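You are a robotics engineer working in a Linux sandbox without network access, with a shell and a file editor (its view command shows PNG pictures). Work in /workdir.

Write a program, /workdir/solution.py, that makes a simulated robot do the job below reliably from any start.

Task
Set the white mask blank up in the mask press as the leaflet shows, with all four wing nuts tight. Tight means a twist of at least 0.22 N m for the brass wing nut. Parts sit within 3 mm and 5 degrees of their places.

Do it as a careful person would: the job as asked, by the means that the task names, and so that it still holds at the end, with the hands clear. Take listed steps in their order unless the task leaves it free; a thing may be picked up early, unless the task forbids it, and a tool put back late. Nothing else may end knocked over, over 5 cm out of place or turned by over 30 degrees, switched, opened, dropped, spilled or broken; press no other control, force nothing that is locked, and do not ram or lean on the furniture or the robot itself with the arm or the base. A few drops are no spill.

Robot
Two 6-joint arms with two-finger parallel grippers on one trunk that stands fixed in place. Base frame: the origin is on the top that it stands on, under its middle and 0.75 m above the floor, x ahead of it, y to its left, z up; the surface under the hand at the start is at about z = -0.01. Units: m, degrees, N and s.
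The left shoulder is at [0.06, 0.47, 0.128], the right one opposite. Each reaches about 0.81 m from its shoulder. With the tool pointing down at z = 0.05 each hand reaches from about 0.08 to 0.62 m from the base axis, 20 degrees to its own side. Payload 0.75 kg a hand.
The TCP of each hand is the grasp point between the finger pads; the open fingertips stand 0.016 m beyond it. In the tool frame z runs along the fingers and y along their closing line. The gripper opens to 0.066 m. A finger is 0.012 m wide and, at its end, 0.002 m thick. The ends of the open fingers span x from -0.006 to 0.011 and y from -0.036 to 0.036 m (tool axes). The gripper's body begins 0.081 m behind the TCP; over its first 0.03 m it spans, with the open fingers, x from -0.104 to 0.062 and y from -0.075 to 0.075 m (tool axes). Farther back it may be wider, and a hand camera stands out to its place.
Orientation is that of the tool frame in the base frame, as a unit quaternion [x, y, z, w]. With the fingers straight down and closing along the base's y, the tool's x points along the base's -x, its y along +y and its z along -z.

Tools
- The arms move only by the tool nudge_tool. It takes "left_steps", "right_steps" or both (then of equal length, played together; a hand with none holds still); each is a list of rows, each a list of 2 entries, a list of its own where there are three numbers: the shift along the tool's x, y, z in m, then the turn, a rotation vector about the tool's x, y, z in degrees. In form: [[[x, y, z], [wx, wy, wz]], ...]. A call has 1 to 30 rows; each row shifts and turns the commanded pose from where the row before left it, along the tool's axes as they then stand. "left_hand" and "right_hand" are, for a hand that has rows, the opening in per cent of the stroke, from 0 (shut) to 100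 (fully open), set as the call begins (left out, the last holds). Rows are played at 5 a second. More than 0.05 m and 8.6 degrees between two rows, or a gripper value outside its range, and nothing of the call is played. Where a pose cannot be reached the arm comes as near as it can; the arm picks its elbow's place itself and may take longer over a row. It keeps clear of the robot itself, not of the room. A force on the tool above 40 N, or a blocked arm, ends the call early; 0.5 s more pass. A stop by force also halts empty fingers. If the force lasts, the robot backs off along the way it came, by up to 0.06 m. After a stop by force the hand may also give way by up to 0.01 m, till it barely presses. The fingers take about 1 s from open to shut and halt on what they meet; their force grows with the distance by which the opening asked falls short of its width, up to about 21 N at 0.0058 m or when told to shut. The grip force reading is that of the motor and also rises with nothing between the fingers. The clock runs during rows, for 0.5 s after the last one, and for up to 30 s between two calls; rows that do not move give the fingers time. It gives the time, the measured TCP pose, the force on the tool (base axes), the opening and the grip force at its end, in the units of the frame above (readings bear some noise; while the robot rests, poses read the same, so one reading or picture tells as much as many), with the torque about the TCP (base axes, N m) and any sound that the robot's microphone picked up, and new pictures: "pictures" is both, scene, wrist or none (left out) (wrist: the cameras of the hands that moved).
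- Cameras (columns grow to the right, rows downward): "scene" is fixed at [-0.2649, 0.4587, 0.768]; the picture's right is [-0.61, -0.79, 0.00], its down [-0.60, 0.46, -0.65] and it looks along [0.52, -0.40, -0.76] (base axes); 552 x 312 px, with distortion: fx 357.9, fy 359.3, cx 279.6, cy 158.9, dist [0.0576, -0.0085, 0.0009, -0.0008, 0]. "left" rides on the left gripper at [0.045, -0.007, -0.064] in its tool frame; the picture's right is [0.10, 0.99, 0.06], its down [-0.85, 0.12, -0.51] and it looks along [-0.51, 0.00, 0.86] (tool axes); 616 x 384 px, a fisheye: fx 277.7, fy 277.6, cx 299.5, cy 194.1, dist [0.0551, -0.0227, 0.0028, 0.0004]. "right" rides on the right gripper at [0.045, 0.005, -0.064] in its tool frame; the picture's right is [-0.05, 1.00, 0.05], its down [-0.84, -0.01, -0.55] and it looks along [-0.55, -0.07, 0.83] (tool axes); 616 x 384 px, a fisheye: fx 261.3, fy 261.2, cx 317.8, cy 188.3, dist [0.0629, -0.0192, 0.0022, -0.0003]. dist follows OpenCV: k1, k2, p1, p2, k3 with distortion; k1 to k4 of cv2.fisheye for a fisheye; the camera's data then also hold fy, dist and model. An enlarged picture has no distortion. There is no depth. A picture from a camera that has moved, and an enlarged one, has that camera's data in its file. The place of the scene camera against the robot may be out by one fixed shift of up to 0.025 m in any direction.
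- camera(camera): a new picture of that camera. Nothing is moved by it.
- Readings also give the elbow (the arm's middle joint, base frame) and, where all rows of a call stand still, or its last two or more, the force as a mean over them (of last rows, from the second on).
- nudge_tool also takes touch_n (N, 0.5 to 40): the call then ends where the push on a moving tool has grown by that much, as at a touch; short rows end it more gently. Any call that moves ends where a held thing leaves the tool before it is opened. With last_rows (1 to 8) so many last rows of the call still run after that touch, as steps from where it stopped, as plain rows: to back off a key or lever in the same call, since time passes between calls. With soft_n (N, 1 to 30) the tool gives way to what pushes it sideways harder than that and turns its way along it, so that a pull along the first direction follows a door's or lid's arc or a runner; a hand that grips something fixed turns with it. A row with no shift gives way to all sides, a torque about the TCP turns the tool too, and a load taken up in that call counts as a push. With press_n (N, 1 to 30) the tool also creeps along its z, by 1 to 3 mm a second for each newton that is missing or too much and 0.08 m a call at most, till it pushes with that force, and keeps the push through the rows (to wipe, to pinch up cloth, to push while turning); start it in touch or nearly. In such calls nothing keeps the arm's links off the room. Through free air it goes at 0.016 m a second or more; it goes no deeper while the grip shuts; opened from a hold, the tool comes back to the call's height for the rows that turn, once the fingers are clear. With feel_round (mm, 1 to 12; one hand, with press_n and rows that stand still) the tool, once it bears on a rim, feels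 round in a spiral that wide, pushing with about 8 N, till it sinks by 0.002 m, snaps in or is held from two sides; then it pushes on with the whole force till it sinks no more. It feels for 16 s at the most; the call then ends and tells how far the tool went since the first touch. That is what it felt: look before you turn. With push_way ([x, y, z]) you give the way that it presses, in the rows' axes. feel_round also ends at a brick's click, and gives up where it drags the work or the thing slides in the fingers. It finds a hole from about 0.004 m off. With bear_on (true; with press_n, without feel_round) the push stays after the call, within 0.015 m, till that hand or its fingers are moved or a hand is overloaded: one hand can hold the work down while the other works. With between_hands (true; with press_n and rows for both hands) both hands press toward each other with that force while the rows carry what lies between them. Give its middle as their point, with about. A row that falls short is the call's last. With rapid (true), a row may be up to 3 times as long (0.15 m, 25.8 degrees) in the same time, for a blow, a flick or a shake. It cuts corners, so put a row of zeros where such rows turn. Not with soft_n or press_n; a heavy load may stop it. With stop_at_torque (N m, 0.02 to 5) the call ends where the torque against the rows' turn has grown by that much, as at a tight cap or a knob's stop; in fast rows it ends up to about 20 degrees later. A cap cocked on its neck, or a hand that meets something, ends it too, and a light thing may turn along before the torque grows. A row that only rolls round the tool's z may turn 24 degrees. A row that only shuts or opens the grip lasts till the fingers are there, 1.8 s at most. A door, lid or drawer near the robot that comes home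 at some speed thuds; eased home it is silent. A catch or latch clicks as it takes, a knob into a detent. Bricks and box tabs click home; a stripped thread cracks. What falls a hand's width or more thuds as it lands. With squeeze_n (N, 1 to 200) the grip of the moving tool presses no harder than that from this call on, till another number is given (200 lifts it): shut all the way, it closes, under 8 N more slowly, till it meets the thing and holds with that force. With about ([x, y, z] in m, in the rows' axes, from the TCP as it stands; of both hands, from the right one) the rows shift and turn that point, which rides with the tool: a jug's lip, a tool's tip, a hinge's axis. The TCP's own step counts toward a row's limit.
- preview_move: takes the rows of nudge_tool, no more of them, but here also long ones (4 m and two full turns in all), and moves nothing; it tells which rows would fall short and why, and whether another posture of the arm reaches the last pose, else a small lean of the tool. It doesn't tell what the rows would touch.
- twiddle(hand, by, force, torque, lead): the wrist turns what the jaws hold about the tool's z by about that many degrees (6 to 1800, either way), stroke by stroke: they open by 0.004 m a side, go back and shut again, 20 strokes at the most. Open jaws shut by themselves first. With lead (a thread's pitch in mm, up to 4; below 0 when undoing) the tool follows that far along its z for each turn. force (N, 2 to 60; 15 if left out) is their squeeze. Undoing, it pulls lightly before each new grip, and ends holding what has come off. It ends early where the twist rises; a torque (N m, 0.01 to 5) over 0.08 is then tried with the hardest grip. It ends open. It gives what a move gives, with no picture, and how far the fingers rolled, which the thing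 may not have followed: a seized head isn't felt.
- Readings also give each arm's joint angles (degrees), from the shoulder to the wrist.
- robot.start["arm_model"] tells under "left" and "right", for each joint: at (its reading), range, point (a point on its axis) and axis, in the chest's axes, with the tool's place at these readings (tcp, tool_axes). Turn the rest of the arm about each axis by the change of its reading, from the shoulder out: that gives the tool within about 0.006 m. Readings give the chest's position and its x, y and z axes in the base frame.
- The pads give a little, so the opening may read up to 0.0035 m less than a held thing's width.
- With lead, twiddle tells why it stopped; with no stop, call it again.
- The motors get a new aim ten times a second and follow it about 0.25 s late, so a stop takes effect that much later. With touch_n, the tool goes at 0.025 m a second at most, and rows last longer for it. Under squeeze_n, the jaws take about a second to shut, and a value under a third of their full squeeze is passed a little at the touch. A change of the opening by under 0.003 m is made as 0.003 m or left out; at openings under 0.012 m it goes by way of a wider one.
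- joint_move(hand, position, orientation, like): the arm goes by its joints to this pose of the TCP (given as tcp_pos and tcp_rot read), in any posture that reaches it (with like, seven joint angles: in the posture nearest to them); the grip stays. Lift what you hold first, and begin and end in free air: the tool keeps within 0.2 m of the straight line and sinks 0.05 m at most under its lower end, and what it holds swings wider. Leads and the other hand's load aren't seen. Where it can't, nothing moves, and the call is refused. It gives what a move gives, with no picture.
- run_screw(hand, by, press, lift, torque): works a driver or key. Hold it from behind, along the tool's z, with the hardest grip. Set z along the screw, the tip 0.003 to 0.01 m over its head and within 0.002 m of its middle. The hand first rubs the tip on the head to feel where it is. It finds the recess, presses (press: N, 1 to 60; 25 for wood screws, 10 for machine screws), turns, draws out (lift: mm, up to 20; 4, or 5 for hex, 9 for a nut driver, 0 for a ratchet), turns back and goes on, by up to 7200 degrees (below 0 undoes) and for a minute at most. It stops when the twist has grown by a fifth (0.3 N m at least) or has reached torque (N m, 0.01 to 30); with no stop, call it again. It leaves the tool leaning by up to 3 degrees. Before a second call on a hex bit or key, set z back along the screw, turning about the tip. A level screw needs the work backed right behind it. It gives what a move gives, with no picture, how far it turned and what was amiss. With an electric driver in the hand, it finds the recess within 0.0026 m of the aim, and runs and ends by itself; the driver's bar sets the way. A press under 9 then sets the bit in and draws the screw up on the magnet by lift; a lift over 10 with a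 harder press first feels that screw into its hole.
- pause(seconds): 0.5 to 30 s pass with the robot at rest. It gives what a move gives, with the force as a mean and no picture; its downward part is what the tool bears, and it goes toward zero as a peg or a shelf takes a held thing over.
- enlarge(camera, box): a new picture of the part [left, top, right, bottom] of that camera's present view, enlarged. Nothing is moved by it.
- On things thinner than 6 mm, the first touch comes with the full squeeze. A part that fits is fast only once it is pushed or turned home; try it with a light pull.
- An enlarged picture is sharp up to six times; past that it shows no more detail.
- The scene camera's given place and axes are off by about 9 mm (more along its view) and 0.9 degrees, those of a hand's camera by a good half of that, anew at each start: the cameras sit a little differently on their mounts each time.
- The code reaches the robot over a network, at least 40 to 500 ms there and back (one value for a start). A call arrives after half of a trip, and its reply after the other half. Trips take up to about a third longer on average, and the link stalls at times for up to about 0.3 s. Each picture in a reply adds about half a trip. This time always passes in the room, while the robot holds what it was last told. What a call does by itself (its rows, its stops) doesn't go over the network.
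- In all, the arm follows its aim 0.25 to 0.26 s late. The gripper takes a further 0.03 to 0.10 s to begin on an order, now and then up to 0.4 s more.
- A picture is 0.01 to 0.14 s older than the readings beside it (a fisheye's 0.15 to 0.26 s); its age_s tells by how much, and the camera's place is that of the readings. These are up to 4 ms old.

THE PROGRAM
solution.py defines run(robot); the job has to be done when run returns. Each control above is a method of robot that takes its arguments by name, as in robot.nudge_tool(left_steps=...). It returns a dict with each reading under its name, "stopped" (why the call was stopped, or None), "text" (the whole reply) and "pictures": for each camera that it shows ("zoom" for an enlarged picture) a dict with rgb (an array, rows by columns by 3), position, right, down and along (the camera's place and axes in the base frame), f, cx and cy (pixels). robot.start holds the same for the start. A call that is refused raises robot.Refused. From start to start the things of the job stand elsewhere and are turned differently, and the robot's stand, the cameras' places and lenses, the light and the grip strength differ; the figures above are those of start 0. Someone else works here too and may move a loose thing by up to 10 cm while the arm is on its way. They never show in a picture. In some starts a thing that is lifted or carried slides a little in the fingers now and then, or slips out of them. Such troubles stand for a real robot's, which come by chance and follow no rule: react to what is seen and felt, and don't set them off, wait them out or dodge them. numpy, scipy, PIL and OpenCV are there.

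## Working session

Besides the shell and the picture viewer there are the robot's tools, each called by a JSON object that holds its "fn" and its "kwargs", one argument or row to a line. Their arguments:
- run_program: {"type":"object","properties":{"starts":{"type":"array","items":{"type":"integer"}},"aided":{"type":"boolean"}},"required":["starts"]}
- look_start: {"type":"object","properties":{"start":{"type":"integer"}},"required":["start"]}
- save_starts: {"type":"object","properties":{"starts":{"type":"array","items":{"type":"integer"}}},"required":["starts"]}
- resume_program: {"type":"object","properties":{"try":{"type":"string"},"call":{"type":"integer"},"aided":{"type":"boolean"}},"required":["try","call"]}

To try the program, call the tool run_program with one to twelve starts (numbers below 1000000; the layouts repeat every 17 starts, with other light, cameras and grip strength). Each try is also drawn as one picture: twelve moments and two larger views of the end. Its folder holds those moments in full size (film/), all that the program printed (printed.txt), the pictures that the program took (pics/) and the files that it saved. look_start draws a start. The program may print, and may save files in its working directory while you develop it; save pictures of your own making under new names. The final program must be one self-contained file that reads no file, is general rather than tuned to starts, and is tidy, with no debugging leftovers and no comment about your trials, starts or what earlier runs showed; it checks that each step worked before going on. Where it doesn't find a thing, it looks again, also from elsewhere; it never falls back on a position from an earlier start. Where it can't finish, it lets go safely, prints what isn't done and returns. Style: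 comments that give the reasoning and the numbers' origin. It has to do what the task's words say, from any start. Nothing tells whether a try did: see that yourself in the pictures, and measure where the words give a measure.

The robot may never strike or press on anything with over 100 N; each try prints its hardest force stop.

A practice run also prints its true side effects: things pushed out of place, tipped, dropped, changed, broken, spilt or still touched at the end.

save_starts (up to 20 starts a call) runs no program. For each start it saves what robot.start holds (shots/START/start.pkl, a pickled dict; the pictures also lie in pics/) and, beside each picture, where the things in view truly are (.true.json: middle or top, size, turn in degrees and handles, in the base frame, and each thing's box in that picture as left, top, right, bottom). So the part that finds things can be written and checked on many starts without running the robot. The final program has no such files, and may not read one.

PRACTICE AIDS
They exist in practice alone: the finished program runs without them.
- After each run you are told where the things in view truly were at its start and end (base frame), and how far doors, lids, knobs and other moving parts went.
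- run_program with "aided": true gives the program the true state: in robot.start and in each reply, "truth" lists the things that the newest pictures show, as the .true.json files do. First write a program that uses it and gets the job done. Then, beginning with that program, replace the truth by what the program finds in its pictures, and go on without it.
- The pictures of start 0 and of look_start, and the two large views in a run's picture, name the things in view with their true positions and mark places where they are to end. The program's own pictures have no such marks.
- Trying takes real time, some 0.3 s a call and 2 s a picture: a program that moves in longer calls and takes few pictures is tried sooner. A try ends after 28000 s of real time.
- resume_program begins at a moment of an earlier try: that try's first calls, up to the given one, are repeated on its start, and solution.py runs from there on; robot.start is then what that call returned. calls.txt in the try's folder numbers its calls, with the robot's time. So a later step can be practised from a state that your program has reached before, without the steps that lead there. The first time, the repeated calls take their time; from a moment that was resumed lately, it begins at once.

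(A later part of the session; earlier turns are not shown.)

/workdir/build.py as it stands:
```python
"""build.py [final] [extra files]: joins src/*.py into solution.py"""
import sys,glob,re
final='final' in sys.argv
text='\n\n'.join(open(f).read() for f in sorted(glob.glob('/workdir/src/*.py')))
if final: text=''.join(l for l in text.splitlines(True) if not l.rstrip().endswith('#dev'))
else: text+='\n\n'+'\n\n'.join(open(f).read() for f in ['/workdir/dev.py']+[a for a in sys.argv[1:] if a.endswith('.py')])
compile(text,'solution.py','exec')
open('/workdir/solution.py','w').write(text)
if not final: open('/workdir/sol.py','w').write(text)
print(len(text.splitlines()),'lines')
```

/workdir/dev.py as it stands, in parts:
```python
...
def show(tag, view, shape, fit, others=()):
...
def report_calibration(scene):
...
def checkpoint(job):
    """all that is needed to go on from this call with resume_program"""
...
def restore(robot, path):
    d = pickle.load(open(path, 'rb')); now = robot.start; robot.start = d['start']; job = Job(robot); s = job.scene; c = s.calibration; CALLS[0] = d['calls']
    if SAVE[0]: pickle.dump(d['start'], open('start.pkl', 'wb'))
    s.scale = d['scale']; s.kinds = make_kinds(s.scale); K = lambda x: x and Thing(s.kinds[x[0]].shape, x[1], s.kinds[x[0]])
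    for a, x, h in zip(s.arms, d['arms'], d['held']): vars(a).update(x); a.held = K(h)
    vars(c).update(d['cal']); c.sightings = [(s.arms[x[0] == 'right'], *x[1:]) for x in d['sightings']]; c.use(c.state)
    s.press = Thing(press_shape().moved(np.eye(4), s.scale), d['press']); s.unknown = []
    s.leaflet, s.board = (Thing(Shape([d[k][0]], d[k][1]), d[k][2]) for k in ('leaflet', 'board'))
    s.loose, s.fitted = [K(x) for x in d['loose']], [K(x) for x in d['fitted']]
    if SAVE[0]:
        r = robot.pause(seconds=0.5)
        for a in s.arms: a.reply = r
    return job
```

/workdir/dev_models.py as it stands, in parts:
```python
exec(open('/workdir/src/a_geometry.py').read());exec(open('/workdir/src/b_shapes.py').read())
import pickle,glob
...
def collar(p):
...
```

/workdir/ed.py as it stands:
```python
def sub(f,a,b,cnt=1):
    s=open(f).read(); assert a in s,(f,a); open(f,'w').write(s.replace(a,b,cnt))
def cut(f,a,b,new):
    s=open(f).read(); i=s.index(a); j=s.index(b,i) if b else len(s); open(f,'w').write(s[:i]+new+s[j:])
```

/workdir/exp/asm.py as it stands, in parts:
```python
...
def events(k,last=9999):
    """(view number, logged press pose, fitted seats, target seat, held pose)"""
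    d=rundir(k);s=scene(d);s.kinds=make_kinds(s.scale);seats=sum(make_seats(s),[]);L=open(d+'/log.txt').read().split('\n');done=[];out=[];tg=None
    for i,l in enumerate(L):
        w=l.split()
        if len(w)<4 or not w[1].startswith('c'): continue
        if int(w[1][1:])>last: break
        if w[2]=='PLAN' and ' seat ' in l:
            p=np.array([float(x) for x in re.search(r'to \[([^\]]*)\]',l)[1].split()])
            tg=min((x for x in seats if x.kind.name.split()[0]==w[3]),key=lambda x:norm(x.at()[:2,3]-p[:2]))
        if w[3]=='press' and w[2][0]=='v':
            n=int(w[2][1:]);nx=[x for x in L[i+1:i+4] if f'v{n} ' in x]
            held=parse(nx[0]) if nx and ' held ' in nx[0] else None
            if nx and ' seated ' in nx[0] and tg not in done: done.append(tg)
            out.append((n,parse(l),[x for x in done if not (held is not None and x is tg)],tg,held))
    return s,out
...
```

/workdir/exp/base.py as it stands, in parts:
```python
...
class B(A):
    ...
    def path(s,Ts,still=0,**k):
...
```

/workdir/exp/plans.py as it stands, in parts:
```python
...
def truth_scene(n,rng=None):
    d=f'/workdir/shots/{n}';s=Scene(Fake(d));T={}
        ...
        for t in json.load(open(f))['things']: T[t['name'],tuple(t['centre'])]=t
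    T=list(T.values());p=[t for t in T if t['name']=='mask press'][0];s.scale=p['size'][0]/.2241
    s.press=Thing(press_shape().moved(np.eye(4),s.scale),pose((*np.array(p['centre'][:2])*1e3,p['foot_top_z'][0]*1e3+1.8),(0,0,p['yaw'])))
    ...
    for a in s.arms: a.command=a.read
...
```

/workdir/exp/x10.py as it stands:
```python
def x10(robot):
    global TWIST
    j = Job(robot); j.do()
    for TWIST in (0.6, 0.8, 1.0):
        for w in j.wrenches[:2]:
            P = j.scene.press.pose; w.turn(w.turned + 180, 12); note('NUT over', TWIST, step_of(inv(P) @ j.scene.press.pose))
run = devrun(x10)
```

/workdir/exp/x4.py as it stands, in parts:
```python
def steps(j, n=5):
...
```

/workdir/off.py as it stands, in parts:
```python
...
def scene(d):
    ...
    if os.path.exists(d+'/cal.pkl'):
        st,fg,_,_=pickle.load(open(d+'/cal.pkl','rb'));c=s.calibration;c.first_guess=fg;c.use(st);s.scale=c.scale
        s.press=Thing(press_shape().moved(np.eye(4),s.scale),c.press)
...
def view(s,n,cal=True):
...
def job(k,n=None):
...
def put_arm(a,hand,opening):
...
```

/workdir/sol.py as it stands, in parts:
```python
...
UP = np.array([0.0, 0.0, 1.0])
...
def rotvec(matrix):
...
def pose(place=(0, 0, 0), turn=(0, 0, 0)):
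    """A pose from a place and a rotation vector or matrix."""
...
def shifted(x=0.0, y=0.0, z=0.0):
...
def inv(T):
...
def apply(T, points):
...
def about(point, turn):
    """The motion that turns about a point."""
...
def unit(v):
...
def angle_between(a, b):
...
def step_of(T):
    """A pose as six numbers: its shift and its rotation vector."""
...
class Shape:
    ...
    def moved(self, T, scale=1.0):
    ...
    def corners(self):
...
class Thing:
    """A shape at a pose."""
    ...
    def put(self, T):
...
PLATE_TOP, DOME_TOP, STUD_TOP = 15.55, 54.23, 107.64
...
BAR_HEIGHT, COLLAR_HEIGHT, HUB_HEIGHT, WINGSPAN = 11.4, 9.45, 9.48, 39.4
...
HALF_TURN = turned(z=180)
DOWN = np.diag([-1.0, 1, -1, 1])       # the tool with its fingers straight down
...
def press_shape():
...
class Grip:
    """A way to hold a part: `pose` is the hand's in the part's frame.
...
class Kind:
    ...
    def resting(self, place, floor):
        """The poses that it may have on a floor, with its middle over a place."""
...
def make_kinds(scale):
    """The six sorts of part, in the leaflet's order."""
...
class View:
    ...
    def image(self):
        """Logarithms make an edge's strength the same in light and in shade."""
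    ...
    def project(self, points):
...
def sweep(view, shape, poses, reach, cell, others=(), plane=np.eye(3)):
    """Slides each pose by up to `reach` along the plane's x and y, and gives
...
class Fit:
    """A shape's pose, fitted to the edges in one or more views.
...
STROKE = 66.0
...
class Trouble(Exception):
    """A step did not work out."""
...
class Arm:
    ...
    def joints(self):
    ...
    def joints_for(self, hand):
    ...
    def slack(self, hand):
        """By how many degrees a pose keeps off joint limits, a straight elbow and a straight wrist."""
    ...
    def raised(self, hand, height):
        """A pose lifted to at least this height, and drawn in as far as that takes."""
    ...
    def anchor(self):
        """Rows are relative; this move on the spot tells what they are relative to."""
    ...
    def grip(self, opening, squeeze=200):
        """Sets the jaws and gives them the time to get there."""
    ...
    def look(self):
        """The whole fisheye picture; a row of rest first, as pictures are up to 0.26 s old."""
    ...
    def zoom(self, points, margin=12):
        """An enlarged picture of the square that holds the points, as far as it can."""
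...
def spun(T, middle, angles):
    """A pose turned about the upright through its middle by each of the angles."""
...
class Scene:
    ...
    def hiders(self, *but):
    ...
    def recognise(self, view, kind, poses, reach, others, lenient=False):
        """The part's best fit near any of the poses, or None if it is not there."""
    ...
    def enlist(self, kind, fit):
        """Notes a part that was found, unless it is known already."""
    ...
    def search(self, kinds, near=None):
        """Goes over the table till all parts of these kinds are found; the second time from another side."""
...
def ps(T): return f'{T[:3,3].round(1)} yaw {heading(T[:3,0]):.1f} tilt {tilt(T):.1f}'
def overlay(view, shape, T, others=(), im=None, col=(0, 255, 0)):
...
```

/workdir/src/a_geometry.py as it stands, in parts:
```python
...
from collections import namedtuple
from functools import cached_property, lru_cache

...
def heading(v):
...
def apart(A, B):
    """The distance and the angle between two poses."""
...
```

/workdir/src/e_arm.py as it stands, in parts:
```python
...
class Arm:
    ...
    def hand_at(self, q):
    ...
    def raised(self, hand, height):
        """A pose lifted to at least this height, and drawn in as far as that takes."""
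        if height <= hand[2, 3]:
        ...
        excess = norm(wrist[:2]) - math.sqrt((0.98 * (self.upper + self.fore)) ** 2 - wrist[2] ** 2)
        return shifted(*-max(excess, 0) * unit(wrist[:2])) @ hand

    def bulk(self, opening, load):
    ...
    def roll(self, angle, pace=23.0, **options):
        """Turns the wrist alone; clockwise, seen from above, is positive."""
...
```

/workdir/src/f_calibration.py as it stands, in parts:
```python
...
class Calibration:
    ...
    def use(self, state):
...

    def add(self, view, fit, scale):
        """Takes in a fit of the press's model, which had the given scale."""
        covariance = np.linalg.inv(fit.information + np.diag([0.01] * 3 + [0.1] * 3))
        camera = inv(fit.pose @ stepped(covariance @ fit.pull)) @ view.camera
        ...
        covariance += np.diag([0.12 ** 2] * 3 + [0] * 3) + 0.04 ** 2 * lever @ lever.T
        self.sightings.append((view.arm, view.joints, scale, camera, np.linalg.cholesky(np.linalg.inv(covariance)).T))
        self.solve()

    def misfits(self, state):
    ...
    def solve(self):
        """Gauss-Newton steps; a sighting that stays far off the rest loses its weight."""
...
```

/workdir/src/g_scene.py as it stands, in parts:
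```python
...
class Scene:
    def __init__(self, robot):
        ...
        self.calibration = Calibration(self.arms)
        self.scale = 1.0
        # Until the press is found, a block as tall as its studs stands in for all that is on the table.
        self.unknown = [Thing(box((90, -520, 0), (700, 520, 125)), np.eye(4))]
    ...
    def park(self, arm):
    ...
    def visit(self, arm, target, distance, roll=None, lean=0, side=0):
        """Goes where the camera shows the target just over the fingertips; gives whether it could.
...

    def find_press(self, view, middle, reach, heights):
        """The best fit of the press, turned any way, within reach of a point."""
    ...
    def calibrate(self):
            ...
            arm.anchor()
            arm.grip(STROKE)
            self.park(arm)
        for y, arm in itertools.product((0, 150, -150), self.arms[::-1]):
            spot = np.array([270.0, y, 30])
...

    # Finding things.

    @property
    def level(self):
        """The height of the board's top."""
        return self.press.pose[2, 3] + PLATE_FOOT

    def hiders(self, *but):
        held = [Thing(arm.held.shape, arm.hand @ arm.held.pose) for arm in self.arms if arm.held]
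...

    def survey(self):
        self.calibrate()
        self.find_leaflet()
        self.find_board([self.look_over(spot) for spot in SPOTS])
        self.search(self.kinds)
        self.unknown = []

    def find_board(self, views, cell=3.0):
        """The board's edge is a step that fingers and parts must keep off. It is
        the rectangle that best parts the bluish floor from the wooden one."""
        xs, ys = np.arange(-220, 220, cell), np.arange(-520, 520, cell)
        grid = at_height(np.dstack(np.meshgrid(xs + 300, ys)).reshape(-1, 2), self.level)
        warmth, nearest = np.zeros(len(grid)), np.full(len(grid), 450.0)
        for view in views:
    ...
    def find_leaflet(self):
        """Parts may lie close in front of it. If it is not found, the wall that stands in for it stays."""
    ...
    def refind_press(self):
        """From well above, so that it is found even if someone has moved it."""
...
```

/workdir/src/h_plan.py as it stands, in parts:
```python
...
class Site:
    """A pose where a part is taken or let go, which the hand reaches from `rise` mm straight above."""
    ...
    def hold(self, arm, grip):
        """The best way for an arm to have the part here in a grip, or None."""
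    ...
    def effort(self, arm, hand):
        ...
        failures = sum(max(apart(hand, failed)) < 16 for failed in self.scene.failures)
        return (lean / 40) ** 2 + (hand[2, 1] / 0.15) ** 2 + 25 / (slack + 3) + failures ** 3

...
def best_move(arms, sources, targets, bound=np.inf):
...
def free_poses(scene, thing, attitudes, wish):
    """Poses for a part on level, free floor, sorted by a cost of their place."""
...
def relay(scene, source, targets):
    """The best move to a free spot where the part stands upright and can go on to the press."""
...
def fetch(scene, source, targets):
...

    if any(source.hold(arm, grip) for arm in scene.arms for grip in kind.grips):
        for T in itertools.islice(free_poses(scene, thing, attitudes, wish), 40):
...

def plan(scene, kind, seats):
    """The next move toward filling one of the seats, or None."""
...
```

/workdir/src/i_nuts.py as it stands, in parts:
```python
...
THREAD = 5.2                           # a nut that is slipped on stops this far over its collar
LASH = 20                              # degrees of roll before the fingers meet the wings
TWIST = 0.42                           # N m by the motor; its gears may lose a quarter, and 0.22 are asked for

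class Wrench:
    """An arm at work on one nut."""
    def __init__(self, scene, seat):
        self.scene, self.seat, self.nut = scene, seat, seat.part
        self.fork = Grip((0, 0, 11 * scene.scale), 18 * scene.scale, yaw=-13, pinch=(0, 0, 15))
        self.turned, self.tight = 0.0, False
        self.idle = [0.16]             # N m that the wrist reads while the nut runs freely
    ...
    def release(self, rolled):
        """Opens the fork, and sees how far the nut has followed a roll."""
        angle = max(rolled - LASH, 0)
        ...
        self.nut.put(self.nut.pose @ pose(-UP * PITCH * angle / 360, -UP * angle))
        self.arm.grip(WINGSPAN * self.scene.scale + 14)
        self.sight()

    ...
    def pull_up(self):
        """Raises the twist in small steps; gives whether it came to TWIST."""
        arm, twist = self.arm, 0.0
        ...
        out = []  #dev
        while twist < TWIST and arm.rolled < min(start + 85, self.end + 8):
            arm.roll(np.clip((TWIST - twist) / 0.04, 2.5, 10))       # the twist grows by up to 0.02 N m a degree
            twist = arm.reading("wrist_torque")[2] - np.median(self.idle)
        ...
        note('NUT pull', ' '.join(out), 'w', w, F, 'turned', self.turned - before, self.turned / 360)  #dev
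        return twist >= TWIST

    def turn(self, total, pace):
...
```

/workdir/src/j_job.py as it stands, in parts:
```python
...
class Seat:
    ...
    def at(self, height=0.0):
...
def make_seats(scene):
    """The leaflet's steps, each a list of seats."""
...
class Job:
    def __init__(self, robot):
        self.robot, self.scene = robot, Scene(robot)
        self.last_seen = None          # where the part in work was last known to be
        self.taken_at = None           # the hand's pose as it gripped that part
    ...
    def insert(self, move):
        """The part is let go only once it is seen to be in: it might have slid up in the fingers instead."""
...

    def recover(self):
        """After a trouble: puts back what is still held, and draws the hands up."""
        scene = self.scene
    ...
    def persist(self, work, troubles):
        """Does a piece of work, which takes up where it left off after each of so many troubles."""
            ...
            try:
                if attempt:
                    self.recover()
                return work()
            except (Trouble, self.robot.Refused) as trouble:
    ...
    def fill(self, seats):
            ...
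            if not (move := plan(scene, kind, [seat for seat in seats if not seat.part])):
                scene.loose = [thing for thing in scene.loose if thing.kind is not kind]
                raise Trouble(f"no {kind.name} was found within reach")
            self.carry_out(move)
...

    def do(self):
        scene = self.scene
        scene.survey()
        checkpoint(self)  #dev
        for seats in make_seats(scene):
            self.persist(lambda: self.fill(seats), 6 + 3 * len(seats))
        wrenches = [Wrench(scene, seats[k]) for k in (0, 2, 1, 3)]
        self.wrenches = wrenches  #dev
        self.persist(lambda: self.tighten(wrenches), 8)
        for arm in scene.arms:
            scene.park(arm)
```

View /workdir/tmp/m.png

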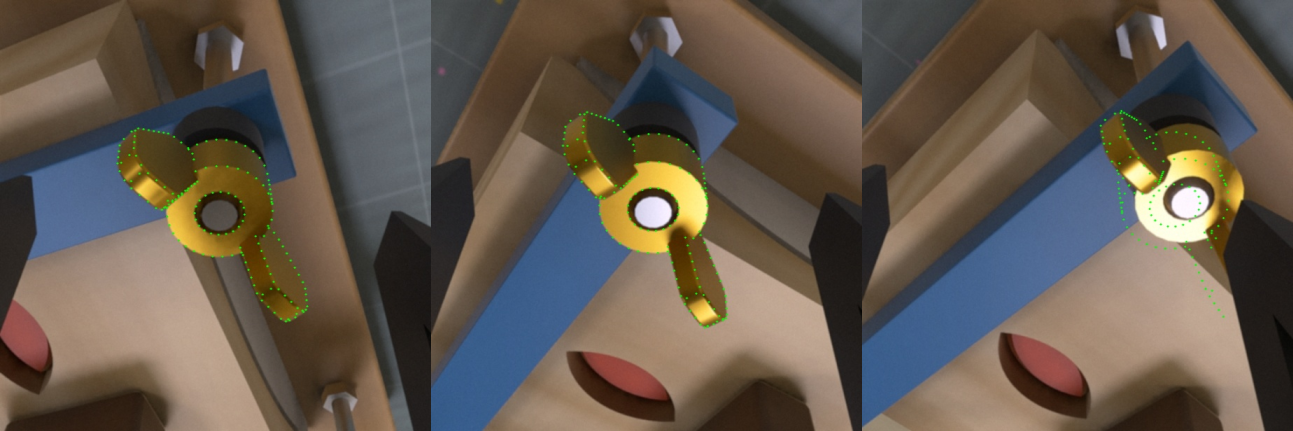

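```bash
cd /workdir && cat > tmp/r4.py <<'EOF'
from off import *
j,s=job('028_start45')
press=s.press
whole = sum((t.shape.moved(press.back @ t.pose) for t in s.fitted if t.kind.name!='wing nut'), press.shape)
ims=[]
for n in (202,203):
    v=view(s,n);best=None
    nut=np.array([368.5,6.4,110])
    poses=[about(nut,(a,b,c))@press.pose for a in (-8,-4,0,4,8) for b in (-8,-4,0,4,8) for c in (-12,-8,-4,0,4)] if n==203 else [press.pose]
    for sc,T in sweep(v,whole,poses,30,1.5)[:8]:
        for off in (5,3,2): f=Fit([v],whole,T,off,(10,10,10,5,5,5));T=f.pose
        if not best or f.score>best.score: best=f
    D=best.pose@press.back
    print(n,best.score,'nut shift',apply(D,nut)-nut,'rot',rotvec(D),'corners',(apply(D,press.corners[:4])-press.corners[:4]).round(1).tolist())
    ims.append(overlay(v,whole,best.pose))
cv2.imwrite('tmp/m.png',np.hstack(ims))
EOF
./py tmp/r4.py
```

```text
202 0.6799053455975276 nut shift [-0.89 -0.67 -0.17] rot [ 0.66 -0.25 -0.08] corners [[-0.7, 0.5, -2.1], [-0.4, 0.5, 0.3], [-0.4, 0.7, -0.5], [-0.7, 0.7, -3.0]]
203 0.7105654955242704 nut shift [ 12.73 -10.43   0.51] rot [ 0.28 -0.52 -4.39] corners [[-0.5, -11.7, -0.2], [16.4, -11.4, 0.9], [16.1, 1.8, -0.7], [-0.7, 1.4, -1.7]]
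```

```bash
cd /workdir && cat > tmp/r5.py <<'EOF'
from off import *
j,s=job('028_start45');ims=[]
for n in (200,203):
    v=view(s,n);im=v.rgb[:,:,::-1].astype(np.float32);im=(255*(im/255)**0.55).astype(np.uint8)
    k=s.kinds[5];P=pose((368.5,6.4,103.5)) if n==200 else pose((381.2,-4,103.5))
    T=sweep(v,k.shape,spun(P,k.shape.middle,range(0,180,5)),8,0.5)[0][1];f=Fit([v],k.shape,T,2,(3,3,2,3,3,5))
    print(n,f.score,ps(f.pose),step_of(inv(v.hand)@f.pose@DOWN))
    ims.append(cv2.resize(im[100:520,150:],None,fx=1.6,fy=1.6))
cv2.imwrite('tmp/m.png',np.hstack(ims))
EOF
./py tmp/r5.py
```

```text
200 0.9184504328915182 [368.6   6.  104. ] yaw 100.4 tilt 0.5 [  2.8    1.01  29.08   0.18   0.22 133.47]
203 0.8894249879803592 [382.2  -3.9 103.4] yaw 88.1 tilt 0.4 [  5.05  19.76  30.84  -0.09  -0.02 130.62]
```

View /workdir/tmp/m.png

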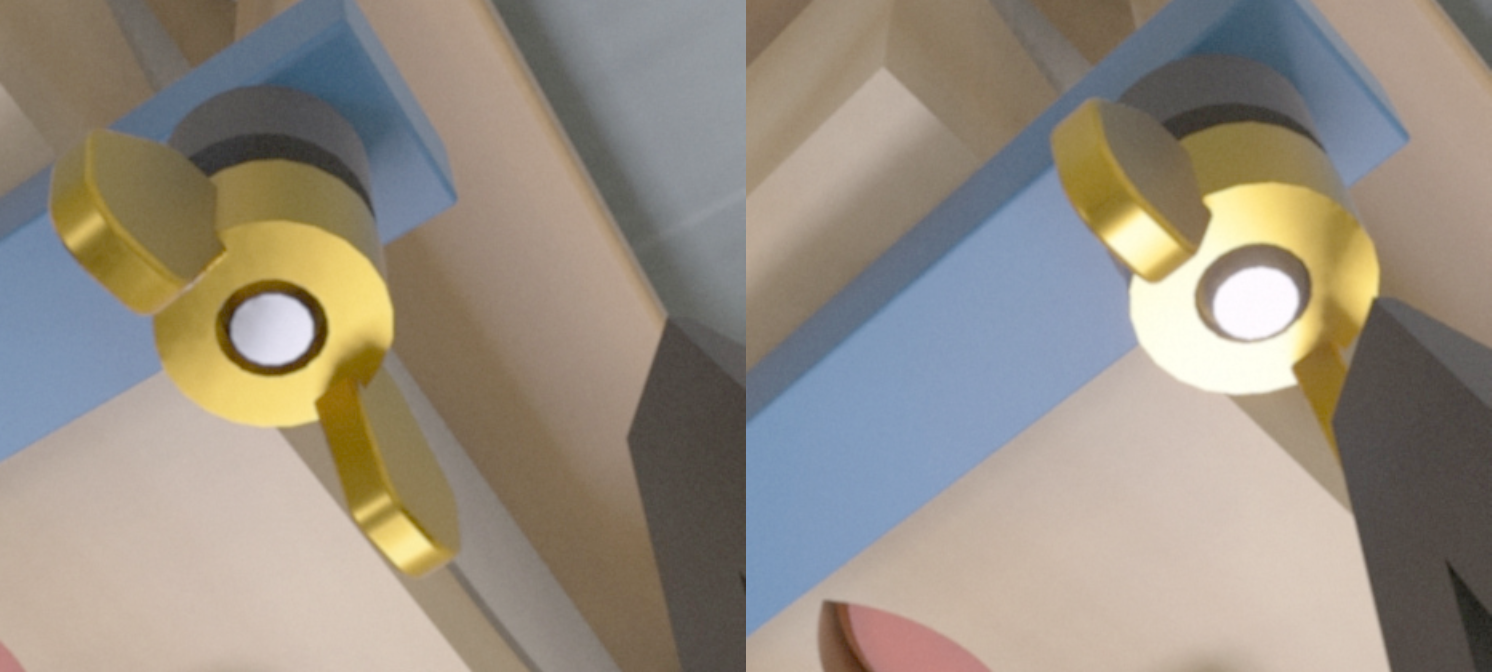

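```bash
cd /workdir && grep -A22 "c742 PLAN" runs/028_start36/log.txt | cut -c1-170; cat > tmp/r6.py <<'EOF'
from off import *
SAVE[0]=None
j,s=job('028_start36');k=s.kinds[5];a=s.arms[1]
for x in s.arms: put_arm(x,x.home,66)
import re
n=int([l for l in open(s.d+'/log.txt') if 'rec_nut' in l and ' c764 ' in l][0].split()[2][1:])
s.loose=[];v=view(s,n);s.enlist(k,s.recognise(v,k,k.resting(np.array([434,-250,9.]),s.level),20,s.hiders()));t=s.loose[0]
m=plan(s,k,[x for x in j.steps[5] if not x.part]);print(ps(t.pose),m.cost,ps(m.target.pose))
H=t.pose@m.take.twin@m.grip.pose
for h in (0,40,70,110,150): 
    R=a.raised(H,H[2,3]+h);print(h,a.joints_for(R).round(),round(a.slack(R)))
print(a.joints.round(),a.limits)
G=m.target.pose@m.leave.twin@m.grip.pose;print(a.joints_for(G).round(),angle_between(G[:3,2],-UP))
EOF
./py tmp/r6.py
```

```text
 976s c742 PLAN wing nut right 14.27 from [ 501. -235.   -0.] to [ 426.9 -252.6   14.8] yaw 107.5 tilt 121.2 RELAY w 38.66 lean 100.00 2.07 1.09
 989s c747 v152 rec_nut[0.92] r score 0.92 n 163 [ 492.8 -237.2    5.6] yaw 107.0 tilt 121.0
 989s c747   examine [-0.43  0.33  0.79] 0.92 [ 492.8 -237.2    5.6] yaw 107.0 tilt 121.0
 990s c749 settle 2 [ 0.33 -0.47 -2.2 ]
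 991s c751 v153 near r score 0.91 n 163 [ 492.7 -237.5    5.3] yaw 107.2 tilt 121.1
 991s c751   examine [-0.07 -0.14 -0.3 ] 0.86 [ 492.8 -237.4    5.4] yaw 107.1 tilt 121.2
 993s c753 settle 1 [ 0.03 -0.6  -0.19]
 995s c754 gripped 38.00 38.66 22.80
 998s c757 v154 held r score 0.92 n 144 [ 491.8 -238.7   42.6] yaw -72.6 tilt 120.8
 998s c757   held moved [0.46 0.31 0.9 ] [ 0.39 -0.26 -0.47]
1000s c759 settle 1 [-0.41  1.3   1.26]
1005s c764 v155 rec_nut[0.93_0.39_0.38_0.35] r score 0.93 n 163 [ 426.3 -252.6   13.9] yaw 107.4 tilt 121.0
1005s c764 FOUND wing nut [ 434.49 -249.97    8.8 ] [ 426.3 -252.6   13.9] yaw 107.4 tilt 121.0
1006s c764 PLAN wing nut right 14.15 from [ 434. -250.    9.] to [ 410.  -305.7    7.7] yaw 0.0 tilt 35.0 RELAY w 38.66 lean 80.00 3.78 1.78
1008s c765 TROUBLE the right arm has no clear way
1015s c773 v156 whole l score 0.83 n 279 [315.5  38.6   4.6] yaw -82.2 tilt 0.1
1015s c773 v156 press l score 0.91 n 139 [315.5  38.4   4.7] yaw -82.2 tilt 0.1
1015s c773   press moved [ 0.2   0.05  0.   -0.    0.    0.05]
1017s c773 PLAN wing nut right 15.15 from [ 434. -250.    9.] to [ 410.  -305.7    7.7] yaw 0.0 tilt 35.0 RELAY w 38.66 lean 80.00 4.78 1.78
1020s c775 TROUBLE the right arm has no clear way
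1024s c780 v157 whole l score 0.82 n 278 [315.7  38.8   4.5] yaw -82.2 tilt 0.1
1024s c780 v157 press l score 0.90 n 140 [315.7  38.5   4.7] yaw -82.3 tilt 0.1
1024s c780   press moved [-0.16  0.24  0.    0.   -0.   -0.04]
[ 426.3 -252.6   13.9] yaw 107.4 tilt 121.0 14.147754940709888 [ 410.  -305.7    7.7] yaw 0.0 tilt 35.0
0 [ 25.  56.  49.  11. 117.  14.] 6
40 [ 25.  54.  46.  12. 122.  14.] 1
70 [ 25.  52.  43.  12. 127.  15.] -4
110 [ 25.  52.  36.  13. 134.  16.] -11
150 [ 25.  48.  35.  14. 138.  17.] -15
[ 26.  35.  67.   9. 101.  15.] [[-175. -104.    2. -175. -105. -175.]
 [ 175.   70.  178.  175.  126.  175.]]
[   2.   19.  120.   62.   58. -124.] 45.000000000114596
```

```bash
cd /workdir && cat > tmp/e1.py <<'EOF'
import sys; sys.path.insert(0,'/workdir')
from ed import *
e='src/e_arm.py'
sub(e,'"""A pose lifted to at least this height, and drawn in as far as that takes."""','"""A pose lifted to this height, and drawn in or tipped as far as the joints need."""')
sub(e,"        return shifted(*-max(excess, 0) * unit(wrist[:2])) @ hand\n","""        q = self.joints_for(shifted(*-max(excess, 0) * unit(wrist[:2])) @ hand)
        return self.hand_at(q.clip(self.limits[0] + 3, self.limits[1] - 3))
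""")
h='src/h_plan.py'
cut(h,"    if any(source.hold(arm, grip) for arm in scene.arms for grip in kind.grips):","def plan(",'''    def ease(site):
        return min((grip.cost + hold.cost for arm in scene.arms for grip in kind.grips if (hold := site.hold(arm, grip))),
                   default=np.inf)

    if ease(source) < np.inf:
        stops = [Site(scene, kind, T, thing=thing) for T in itertools.islice(free_poses(scene, thing, attitudes, wish), 40)]
        for stop in sorted(stops, key=ease):
            if (move := best_move(scene.arms, [source], [stop])) and relay(scene, stop, targets):
                return move
    return None


''')
sub(h,"25 / (slack + 3) + failures ** 3","25 / (slack + 3) + (0, 1, 8, np.inf)[min(failures, 3)]")
j='src/j_job.py'
sub(j,"""                scene.loose = [thing for thing in scene.loose if thing.kind is not kind]
""","""                scene.loose, scene.failures = [thing for thing in scene.loose if thing.kind is not kind], []
""")
n='src/i_nuts.py'
sub(n,"LASH = 20 ","LASH = 30 ")
sub(n,"TWIST = 0.42 ","TWIST = 0.45 ")
sub(n,"""        self.fork = Grip((0, 0, 11 * scene.scale), 18 * scene.scale, yaw=-13, pinch=(0, 0, 15))
""","""        # Any narrower, and a finger could get into the notch between the wings and hook one.
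        self.fork = Grip((0, 0, 9 * scene.scale), 23 * scene.scale, yaw=-20, pinch=(0, 0, 15))
""")
sub(n,"""        self.arm.grip(WINGSPAN * self.scene.scale + 14)
""","""        self.arm.roll(-LASH)
        self.arm.grip(WINGSPAN * self.scene.scale + 16)
""")
sub(n,'"""Opens the fork, and sees how far the nut has followed a roll."""','"""Backs the fork off, opens it, and sees how far the nut has followed a roll."""')
sub(n,"arm.roll(np.clip((TWIST - twist) / 0.04, 2.5, 10))       # the twist grows by up to 0.02 N m a degree","arm.roll(np.clip((TWIST - twist) / 0.06, 2.5, 8))        # the twist grows by up to 0.06 N m a degree")
sub(n,"min(start + 85, self.end + 8)","min(start + 95, self.end + 8)")
EOF
python3 tmp/e1.py; python3 build.py exp/x10.py; ./py tmp/r6.py; ./py exp/plans.py 0 2 6
```

```text
2040 lines
[ 426.3 -252.6   13.9] yaw 107.4 tilt 121.0 14.147754940709888 [ 410.  -305.7    7.7] yaw 0.0 tilt 35.0
0 [ 25.  56.  49.  11. 117.  14.] 6
40 [ 25.  54.  46.  12. 122.  14.] 1
70 [ 25.  52.  43.  12. 123.  15.] 0
110 [ 25.  52.  36.  13. 123.  16.] 0
150 [ 25.  48.  35.  14. 123.  17.] 0
[ 26.  35.  67.   9. 101.  15.] [[-175. -104.    2. -175. -105. -175.]
 [ 175.   70.  178.  175.  126.  175.]]
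[   2.   19.  120.   62.   58. -124.] 45.000000000114596
2 6s/1 pv45 l1 l1 | l1 | r2 | r1 r7 | l1 l1 l2 l4 | l1 l1 l2 >r16 r2 |
6 49s/21 pv1531 l1 >r11 >r9 r1 | l2 | r1 | r1 r2 | l1 l2 l4 r8 | l1 l2 l6 >r13 r8 |
```

```bash
cd /workdir && grep -h "find_press" runs/0[12]*/log.txt | awk '{print $4,$5}' | tr '\n' ' '; echo; grep -ho "rec_uld\[[0-9._]*_[0-9._]*\]" runs/02*/log.txt | tr '\n' ' '; echo; grep "nut at" runs/028_start45/log.txt | tail -14 | awk '{$1="";$2="";printf "%s |", $0}'; echo; grep -h "CAL scale" runs/02*/log.txt | sed 's/.*strain//' | tr -s ' ' | tail -12
```

```text
[0.82 0.75] [0.75 0.84] [0.82 0.74] [0.75 0.83] [0.80 0.87] [0.76 0.84] [0.74 0.82] [0.74 0.83] [0.61 0.67] [0.75 0.82] [0.75 0.82] [0.80 0.88] [0.62 0.66] [0.81 0.88] [0.82 0.89] [0.59 0.59] [0.72 0.79] [0.73 0.78] [0.74 0.81] [0.73 0.79] [0.72 0.78] [0.77 0.83] [0.72 0.78] [0.76 0.82] 
rec_uld[0.26_0.29_0.28_0.22] rec_uld[0.33_0.32_0.33_0.24] rec_uld[0.95_0.71_0.25_0.25] rec_uld[0.19_0.39_0.26_0.24] rec_uld[0.91_0.67_0.29_0.24] rec_uld[0.25_0.22_0.18_0.11] rec_uld[0.91_0.69_0.26_0.30] rec_uld[0.35_0.22_0.20_0.19] rec_uld[0.87_0.63_0.26_0.21] rec_uld[0.94_0.67_0.24_0.26] rec_uld[0.30_0.30_0.25_0.28] rec_uld[0.82_0.58_0.33_0.33] rec_uld[0.35_0.36_0.08_0.11] rec_uld[0.93_0.72_0.26_0.25] rec_uld[0.88_0.65_0.37_0.30] rec_uld[0.26_0.19_0.12_0.12] rec_uld[0.26_0.33_0.20_0.20] rec_uld[0.90_0.70_0.29_0.30] rec_uld[0.87_0.65_0.35_0.32] 
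  nut at [ 0.12 0.21 -6.1 ] off 0.05 |  nut at [ 0.19 0.16 -5.43] off 19.29 |  nut at [ 0.19 -0.25 -5.34] off -0.40 |  nut at [ 1.79 -2.59 -5.6 ] off 15.79 |  nut at [ 0.12 -0.17 -5.72] off -0.36 |  nut at [-0.08 -0.25 -5.54] off 13.77 |  nut at [ 0.14 -0.43 -5.49] off 0.72 |  nut at [-0.16 -0.54 -5.75] off 16.58 |  nut at [ 0.06 -0.41 -5.5 ] off -0.38 |  nut at [ 0.11 -0.22 -5.18] off 15.68 |  nut at [ 0.03 -0.42 -5.43] off -0.68 |  nut at [ 0.55 -1.28 -5.54] off 19.51 |  nut at [ 0.05 -0.21 -5.62] off -0.43 |  nut at [-0.04 -0.3 -5.29] off 16.04 |
 [1. 0.9 1.9 0.9 0.6 1.1 1.3 1.1 0.8 0.3 0.9 1.3 0.9 0.7]
 [1.2 0.7 1.7 1.1 1.1 1.3 1.3 1.4 0.5 0.7 1.5 0.6 0.8 1.4]
 [1.5 2.1 1.3 2. 1.4 1.1 1.6 1.7 1.4 1.5 2.2 0.9 1.4 1.3]
 [0.9 2.9 2. 2.2 0.9 2.3 2.1 0.8 2.5 1.5 1.3 1.6 1.3 1.5]
 [1.1 1.4 2.1 0.8 0.8 1.6 0.7 1.5 2.1 2. 3.2 1.2 1.4 1.2]
 [0.7 2.8 1.7 5.8 0.8 1.3 2. 1.3 1.3 1.7 1.4 2.6 0.6 1.8]
 [1.9 1.3 1.8 1.3 1.6 1.8 2.1 1.1 1.3 0.9 1.5 1.2 1.7 1.4]
 [1.4 2.3 1.1 4.2 0.7 1.4 2.6 0.9 1. 1. 1.9 1.7 0.9 1.5]
 [1.6 1.2 1.2 0.9 0.9 1.3 1.6 1.1 1. 1.2 1.4 1.2 1.5 0.5]
 [1.5 2.2 1.5 4.7 1.4 1.3 1.9 0.9 1.2 0.9 2.3 1.1 0.8 2.8]
```

```bash
cd /workdir && grep -l "find_press \[0.59 0.59\|find_press \[0.62 0.66\|find_press \[0.61" runs/*/log.txt; cat > tmp/r7.py <<'EOF'
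from off import *
SAVE[0]=None
import subprocess
for f in subprocess.getoutput('grep -l "find_press \\[0.59 0.59\\|find_press \\[0.62 0.66\\|find_press \\[0.61" runs/*/log.txt').split()+['runs/028_start36/log.txt']:
    d='/workdir/'+os.path.dirname(f);s=scene(d);out=[]
    for l in open(f):
        if ' calib ' in l:
            n=int([w for w in l.split() if w[0]=='v'][0][1:]);v=view(s,n,False)
            fs=[Fit([v],s.press.shape,s.press.pose@tw,2,(10,10,10,3,3,3)).score for tw in (np.eye(4),HALF_TURN)]
            out.append(f'{fs[0]:.2f}{fs[0]-fs[1]:+.2f}')
    print(f,*out)
EOF
./py tmp/r7.py
```

```text
runs/014_start12/log.txt
runs/019_start12/log.txt
runs/024_start29/log.txt
runs/014_start12/log.txt 0.87+0.05 0.90+0.07 0.82+0.05 0.81+0.06 0.89+0.08 0.88+0.08 0.90+0.08 0.85+0.05 0.89+0.06 0.84+0.05 0.83+0.06 0.85+0.05 0.92+0.05 0.94+0.07
runs/019_start12/log.txt 0.87+0.06 0.90+0.07 0.84+0.06 0.82+0.06 0.88+0.07 0.88+0.09 0.89+0.08 0.85+0.05 0.91+0.07 0.84+0.05 0.83+0.07 0.86+0.05 0.91+0.06 0.95+0.07
runs/024_start29/log.txt 0.86+0.07 0.89+0.07 0.88+0.06 0.87+0.06 0.85+0.06 0.86+0.07 0.88+0.08 0.84+0.05 0.90+0.07 0.86+0.06 0.84+0.07 0.87+0.05 0.92+0.07 0.92+0.11
runs/028_start36/log.txt 0.80+0.06 0.86+0.06 0.87+0.07 0.86+0.07 0.85+0.07 0.89+0.09 0.89+0.09 0.89+0.06 0.87+0.07 0.83+0.05 0.83+0.07 0.82+0.06 0.89+0.06 0.90+0.09
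```

```bash
cd /workdir && cat > tmp/e1.py <<'EOF'
import sys; sys.path.insert(0,'/workdir')
from ed import *
g='src/g_scene.py'
cut(g,"    def find_press(self, view, middle","    # Finding things.",'''    def fit_press(self, view, poses, reach, cell):
        """The best fit of the bare press near any of the poses. Only its eyes tell which way round it stands."""
        shape, spread = self.press.shape, (10, 10, 10, 3, 3, 3)
        T = Fit([view], shape, sweep(view, shape, poses, reach, cell)[0][1], 6, spread).pose
        return max((Fit([view], shape, T @ twin, 2, spread) for twin in (np.eye(4), HALF_TURN)), key=lambda fit: fit.score)

    def find_press(self):
        shape = self.press.shape
        for y, arm in itertools.product((0, 150, -150), self.arms[::-1]):
            self.visit(arm, np.array([270.0, y, 30]), 340, 0)
            view = arm.look()
            poses = [pose((270, y, z), (0, 0, yaw)) for z in (-25, 0, 25) for yaw in range(0, 180, 4)]
            T = sweep(view, shape, poses, 150, 3.0)[0][1]
            fit = self.fit_press(view, spun(T, shape.middle, range(-4, 5)), 10, 1.5)
            show('first', view, self.press.shape, fit)  #dev
            if fit.score > 0.48:
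                return self.press.put(fit.pose)
        raise Trouble("the press was not found")

    def calibrate(self, arm):
        """Roll, lean, side and distance all vary, so that every joint's offset shows."""
        stations = [(0, 5, 0, 330), (-70, 10, -20, 260), (-150, 25, 10, 300), (-30, 40, 0, 230),
                    (70, 15, 22, 290), (150, 0, -10, 240), (40, 0, 0, 190)]
        whites = []
        for roll, lean, side, distance in stations:
            if not self.visit(arm, self.press.middle, distance, roll, lean, side):
                continue
            view, doubt = arm.zoom(self.press.corners), 8 if len(whites) < 3 else 2
            fit = self.fit_press(view, spun(self.press.pose, self.press.shape.middle, range(-doubt, doubt + 1)), 6 * doubt, 2.0)
            show('calib', view, self.press.shape, fit)  #dev
            if fit.score > 0.5 and self.calibration.add(view, fit):
                x, y = view.project(apply(fit.pose, (0, 25, DOME_TOP))).clip(3, view.size - 4).astype(int)
                whites.append(view.image[y - 3:y + 4, x - 3:x + 4].mean((0, 1)))
                self.press = Thing(press_shape().moved(np.eye(4), self.scale), self.calibration.press)
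        if len(whites) < 5 or np.median(self.calibration.strain[-len(whites):]) > 5:
            raise Trouble(f"the {arm.name} arm could not be calibrated")
        arm.tint = np.median([white - white[1] for white in whites], 0)

''')
cut(g,"    def survey(self):","        self.find_leaflet()\n",'''    def survey(self):
        self.calibration, self.loose = Calibration(self.arms), []
        self.press = Thing(press_shape(), shifted(270))
        for arm in self.arms:
            arm.anchor()
            arm.grip(STROKE)
            self.park(arm)
        self.find_press()
        for arm in self.arms[::-1]:
            self.calibrate(arm)
        report_calibration(self)  #dev
        self.kinds = make_kinds(self.scale)
''')
sub(g,"""        self.scale = 1.0
""","")
sub(g,'''    @property
    def level(self):''','''    @property
    def scale(self):
        return self.calibration.scale

    @property
    def level(self):''')
f='src/f_calibration.py'
sub(f,'''    def add(self, view, fit, scale):
        """Takes in a fit of the press's model, which had the given scale."""
''','''    def add(self, view, fit):
        """Takes in a fit of the press's model at the present scale; gives whether it was the right way round."""
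        if not self.sightings:
            self.first_guess = pose(fit.pose[:3, 3], (0, 0, heading(fit.pose[:3, 0])))
        if apart(fit.pose, self.first_guess)[1] > 90:
            return False
''')
sub(f,"view.joints, scale, camera, np.linalg.cholesky(np.linalg.inv(covariance)).T))\n        self.solve()\n","view.joints, self.scale, camera, np.linalg.cholesky(np.linalg.inv(covariance)).T))\n        self.solve()\n        return True\n")
sub('dev.py',"s.scale = d['scale']; s.kinds","c.scale = d['scale']; s.kinds")
sub('off.py',"c.use(st);s.scale=c.scale","c.use(st)")
sub('exp/plans.py',"s.scale=p['size'][0]/.2241","s.calibration.scale=p['size'][0]/.2241")
j='src/j_job.py'
sub(j,'''    def recover(self):
        """After a trouble: puts back what is still held, and draws the hands up."""''','''    def withdraw(self):
        """After a trouble: puts back what is still held, and draws the hands up."""''')
sub(j,"""            arm.grip(STROKE)
        scene.refind_press()
""","""            arm.grip(STROKE)
""")
sub(j,"""                if attempt:
                    self.recover()
""","""                if attempt and self.steps:
                    self.withdraw()
                    self.scene.refind_press()
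""")
sub(j,"        self.last_seen = None  ","        self.steps, self.tight = [], False\n        self.last_seen = None  ")
cut(j,"    def do(self):",None,'''    def do(self):
        self.persist(self.scene.survey, 2)
        checkpoint(self)  #dev
        self.steps = make_seats(self.scene)
        for seats in self.steps:
            self.persist(partial(self.fill, seats), 6 + 3 * len(seats))
        wrenches = [Wrench(self.scene, self.steps[-1][k]) for k in (0, 2, 1, 3)]
        self.wrenches = wrenches  #dev
        self.persist(partial(self.tighten, wrenches), 8)
        self.tight = True

    def finish(self):
        """Clears the hands away, and tells what is left to do."""
        for step in (self.withdraw, *(partial(self.scene.park, arm) for arm in self.scene.arms)):
            with contextlib.suppress(Trouble, self.robot.Refused):
                step()
        left = [f"placing a {seat.kind.name}" for seats in self.steps for seat in seats if not seat.part]
        left += ["placing the parts"] * (not self.steps) + ["tightening the wing nuts"] * (not self.tight)
        print(f"Not done: {', '.join(left)}." if left else "The mask is in the press and all four wing nuts are tight.")


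def run(robot):
    job = Job(robot)
    try:
        job.do()
    except (Trouble, robot.Refused) as trouble:
        print(f"Stopped: {trouble}.")
    finally:
        job.finish()
''')
sub('src/a_geometry.py',"cached_property, lru_cache","cached_property, lru_cache, partial")
n='src/i_nuts.py'
sub(n,"""        return twist >= TWIST
""","""        return twist >= TWIST and self.nut.pose[2, 3] < self.seat.at(2.5 - THREAD)[2, 3]
""")
sub(n,'gives whether it came to TWIST."""','gives whether it came to TWIST with the nut down on its collar."""')
EOF
python3 tmp/e1.py; python3 build.py; ./py exp/plans.py 0 3; (./py exp/plans.py 1 0 1 2 3 4 5 6 7 > tmp/p1.txt 2>&1 & ./py exp/plans.py 1 8 9 10 11 12 13 14 15 16 > tmp/p2.txt 2>&1; wait; cat tmp/p1.txt tmp/p2.txt)
```

```text
2054 lines
3 3s/1 pv9 l1 l2 | l2 | r1 | r1 r1 | l1 l1 l2 l3 | l1 l1 l1 |
0 66s/39 pv301 l1 l1 | l1 | r1 | r1 r2 | l2 l4 l10 FAIL[collar [171.2 361.   -0.5] yaw 156.0 tilt 90.0] | l1 l1 l7 >r19 >r10 r2 |
1 15s/7 pv254 l2 >r12 r1 | l5 | r1 | r1 r2 | l2 l4 l7 l8 | l2 l3 >r13 r8 FAIL[wing nut [138.3  17.   12.3] yaw 30.0 tilt 121.0] |
2 11s/4 pv182 l1 >l13 l1 | l1 | r3 | r1 >r3 l1 | l2 l4 l10 l11 | r3 l3 l2 >l15 l3 |
3 34s/14 pv107 l1 >l12 l1 | l1 | r1 | r1 r2 | l3 l6 l10 l11 | l1 >l14 l3 >l15 >l11 l2 |
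4 82s/29 pv773 l1 r2 | l2 | r1 | r1 r2 | l2 l7 l6 l7 | l1 l1 >l12 l2 >l14 >l16 r7 |
5 12s/4 pv61 l1 l2 | l1 | r2 | r1 >r3 l1 | r2 l5 l8 l8 | l1 l3 l4 >r10 r3 |
6 15s/6 pv114 l1 r2 | l2 | r1 | FAIL[clamp bar [ 254.9 -386.5    8. ] yaw 177.0 tilt 0.0 [ 227.8 -414.1    8. ] yaw 178.9 tilt 0.0] | r3 r6 l7 l9 | l1 r3 >l11 l2 FAIL[wing nut [434.5 313.6  12.2] yaw 10.0 tilt 121.0] |
7 133s/31 pv934 >l9 l1 >l8 >l11 l2 | l2 | r1 | r1 >r3 l1 | l2 l3 l5 l9 | r2 >l11 l2 >l11 >l10 l2 >l12 >l13 l3 |
8 10s/4 pv64 l1 l3 | l2 | r3 | r4 r6 | l4 l9 l11 l7 | l1 >l12 l2 FAIL[wing nut [179.4 223.4   9.5] yaw 110.0 tilt 121.0 [ 219.8 -129.2    9.5] yaw -130.0 tilt 121.0] |
9 116s/51 pv554 l1 >l12 l1 | l1 | r1 | r1 r3 | l3 l5 l8 l12 | l1 l8 r12 >l11 >l12 l3 |
10 30s/13 pv535 l1 >l10 r2 | l2 | r1 | r1 r5 | l1 l2 l7 l10 | r3 l7 l8 >l21 r9 |
11 42s/23 pv1113 >l9 l2 >l12 r2 | >l3 r1 | r1 | r1 FAIL[clamp bar [ 229.4 -390.7   -4.5] yaw -170.9 tilt 0.0] | l3 l10 r9 FAIL[collar [191.7  82.3   4.4] yaw 12.0 tilt 90.0] | l1 r5 l10 >l12 >l12 r3 |
12 10s/4 pv132 l1 >l14 r2 | l2 | r1 | r2 r5 | l1 l2 l7 l9 | l3 l6 >l12 l3 FAIL[wing nut [ 258.5 -208.5   15.7] yaw 120.0 tilt 121.0] |
13 8s/3 pv123 l2 FAIL[eye block [147.9 116.4   7.6] yaw 48.0 tilt 90.0] | l4 | r1 | r1 r2 | l6 l7 l7 l11 | l1 r3 l3 FAIL[wing nut [115.7 325.5  10.9] yaw 120.0 tilt 121.0] |
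14 80s/27 pv714 >l10 l1 >l13 l2 | l2 | r1 | r1 FAIL[clamp bar [ 212.6 -318.9   -6.5] yaw 63.9 tilt 0.0] | l2 l2 l9 l9 | r3 l5 >l11 l2 >l12 >l12 r6 |
15 42s/13 pv608 >l12 l1 >l10 >l9 l1 | l1 | r4 | r2 l8 | l6 r8 l10 l7 | l1 l5 l8 l10 |
16 20s/17 pv488 l1 l2 | l2 | r1 | r1 r2 | l2 l2 l3 l8 | l1 l1 r3 >l18 r8 |
```

```bash
cd /workdir && (./py exp/why.py 1 0 1 6 8 > tmp/p1.txt 2>&1 & ./py exp/why.py 1 11 12 13 14 > tmp/p2.txt 2>&1; wait; cat tmp/p1.txt tmp/p2.txt | grep -v "reach 0 " | cut -c1-200)
```

```text
0 collar [171.2 361.   -0.5] yaw 156.0 tilt 90.0 offboard 5.1 low -8.5 near [(18, -2)]
    left reach 192 holds [] target 26
1 wing nut [138.3  17.   12.3] yaw 30.0 tilt 121.0 offboard 15.1 low -8.5 near [(0, 5), (18, -3)]
    left reach 4 holds [] target 7
    right reach 14 holds [] target 59
6 clamp bar [ 254.9 -386.5    8. ] yaw 177.0 tilt 0.0 offboard -48.3 low 0.0 near [('clamp bar', 3)]
    right reach 32 holds [] target 28
6 clamp bar [ 227.8 -414.1    8. ] yaw 178.9 tilt 0.0 offboard -21.6 low 0.0 near [('clamp bar', 3)]
    right reach 32 holds [] target 28
6 wing nut [434.5 313.6  12.2] yaw 10.0 tilt 121.0 offboard 20.3 low -8.5 near [(18, 0)]
    left reach 14 holds [] target 6
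8 wing nut [179.4 223.4   9.5] yaw 110.0 tilt 121.0 offboard 51.6 low -8.5 near [(0, 8)]
    left reach 14 holds [] target 103
8 wing nut [ 219.8 -129.2    9.5] yaw -130.0 tilt 121.0 offboard 7.5 low -8.5 near [(18, -3)]
    left reach 14 holds [] target 103
    right reach 14 holds [] target 102
11 clamp bar [ 229.4 -390.7   -4.5] yaw -170.9 tilt 0.0 offboard 4.5 low -8.5 near [(18, -4)]
    right reach 32 holds [] target 16
11 collar [191.7  82.3   4.4] yaw 12.0 tilt 90.0 offboard 8.6 low -8.5 near [(18, 0)]
    left reach 146 holds [] target 8
    right reach 100 holds [] target 26
12 wing nut [ 258.5 -208.5   15.7] yaw 120.0 tilt 121.0 offboard -76.4 low 0.0 near []
    right reach 14 holds [] target 59
13 eye block [147.9 116.4   7.6] yaw 48.0 tilt 90.0 offboard 3.7 low -8.5 near [(18, -8)]
    left reach 40 holds [] target 8
    right reach 24 holds [] target 25
13 wing nut [115.7 325.5  10.9] yaw 120.0 tilt 121.0 offboard 43.5 low -8.5 near [(16, 25), (18, 24)]
    left reach 14 holds [] target 14
14 clamp bar [ 212.6 -318.9   -6.5] yaw 63.9 tilt 0.0 offboard 6.4 low -8.5 near [(18, -4)]
    right reach 32 holds [] target 15
```

```bash
cd /workdir && python3 -c "
from ed import *
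sub('src/c_parts.py','np.arange(60, 101, 10)','np.arange(60, 151, 10)')
" && python3 build.py && ./py exp/plans.py 1 12 && cat > sum.sh <<'EOF'
#!/bin/bash
for d in runs/$1*; do echo "== $d"; python3 - $d <<'PY'
import sys,re
out=[];nut=[]
for l in open(sys.argv[1]+'/log.txt'):
    w=l.split()
    if 'PLAN' in l: out.append(('' if ' seat ' in l else '>')+re.search(r'(\w+) (left|right)',l).group(1)+re.search(r' (l|r)\w+ (\d+)',l).expand(r'-\1\2'))
    elif 'SEATED' in l: out.append('('+w[-1][1:]+')')
    elif 'NUT pull' in l: nut.append(w[w.index('w')-1].split(':')[-1]+f'/{float(w[-2]):.0f}/{w[-1]}')
    elif re.search('TROUBLE|SOUND|END|Error',l): out.append('\n  '+' '.join(w[:14])+'\n')
print(*out,'pulls',*nut)
PY
done
EOF
./sum.sh 028_start45
```

```text
2054 lines
12 57s/27 pv286 l1 >l14 r2 | l2 | r1 | r2 r5 | l1 l2 l7 l9 | l3 l6 >l12 l3 >r18 >r10 r2 |
== runs/028_start45
block-l1 (.61) >block-l14 block-r1 (.82) mask-l7 
  246s c229 TROUBLE the left arm has no clear way
 (.22) (.34) (.22) >mask-l10 mask-r8 (.83) mould-r1 (.90) bar-r1 
  414s c369 TROUBLE the clamp bar is no longer where it was
 bar-r1 (.98) bar-r4 (.90) collar-l1 (.74) collar-l1 (.92) collar-r4 (.85) collar-l4 (.89) nut-l1 (.82) nut-l1 (.77) nut-r1 (.90) >nut-l9 nut-r1 (.90) 
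  1443s c1256 TROUBLE a wing nut is not seen on its stud
 
  3154s c2014 END cpu 64.71
 pulls 0.44/15/6.34 0.48/2/6.30 0.45/6/6.31 0.43/6/6.28 0.63/1/6.35 0.48/0/6.30 0.55/4/6.32 0.81/4/6.36 0.62/2/6.31 0.95/8/6.38 0.81/7/6.33 1.09/5/6.40 1.01/10/6.36
```

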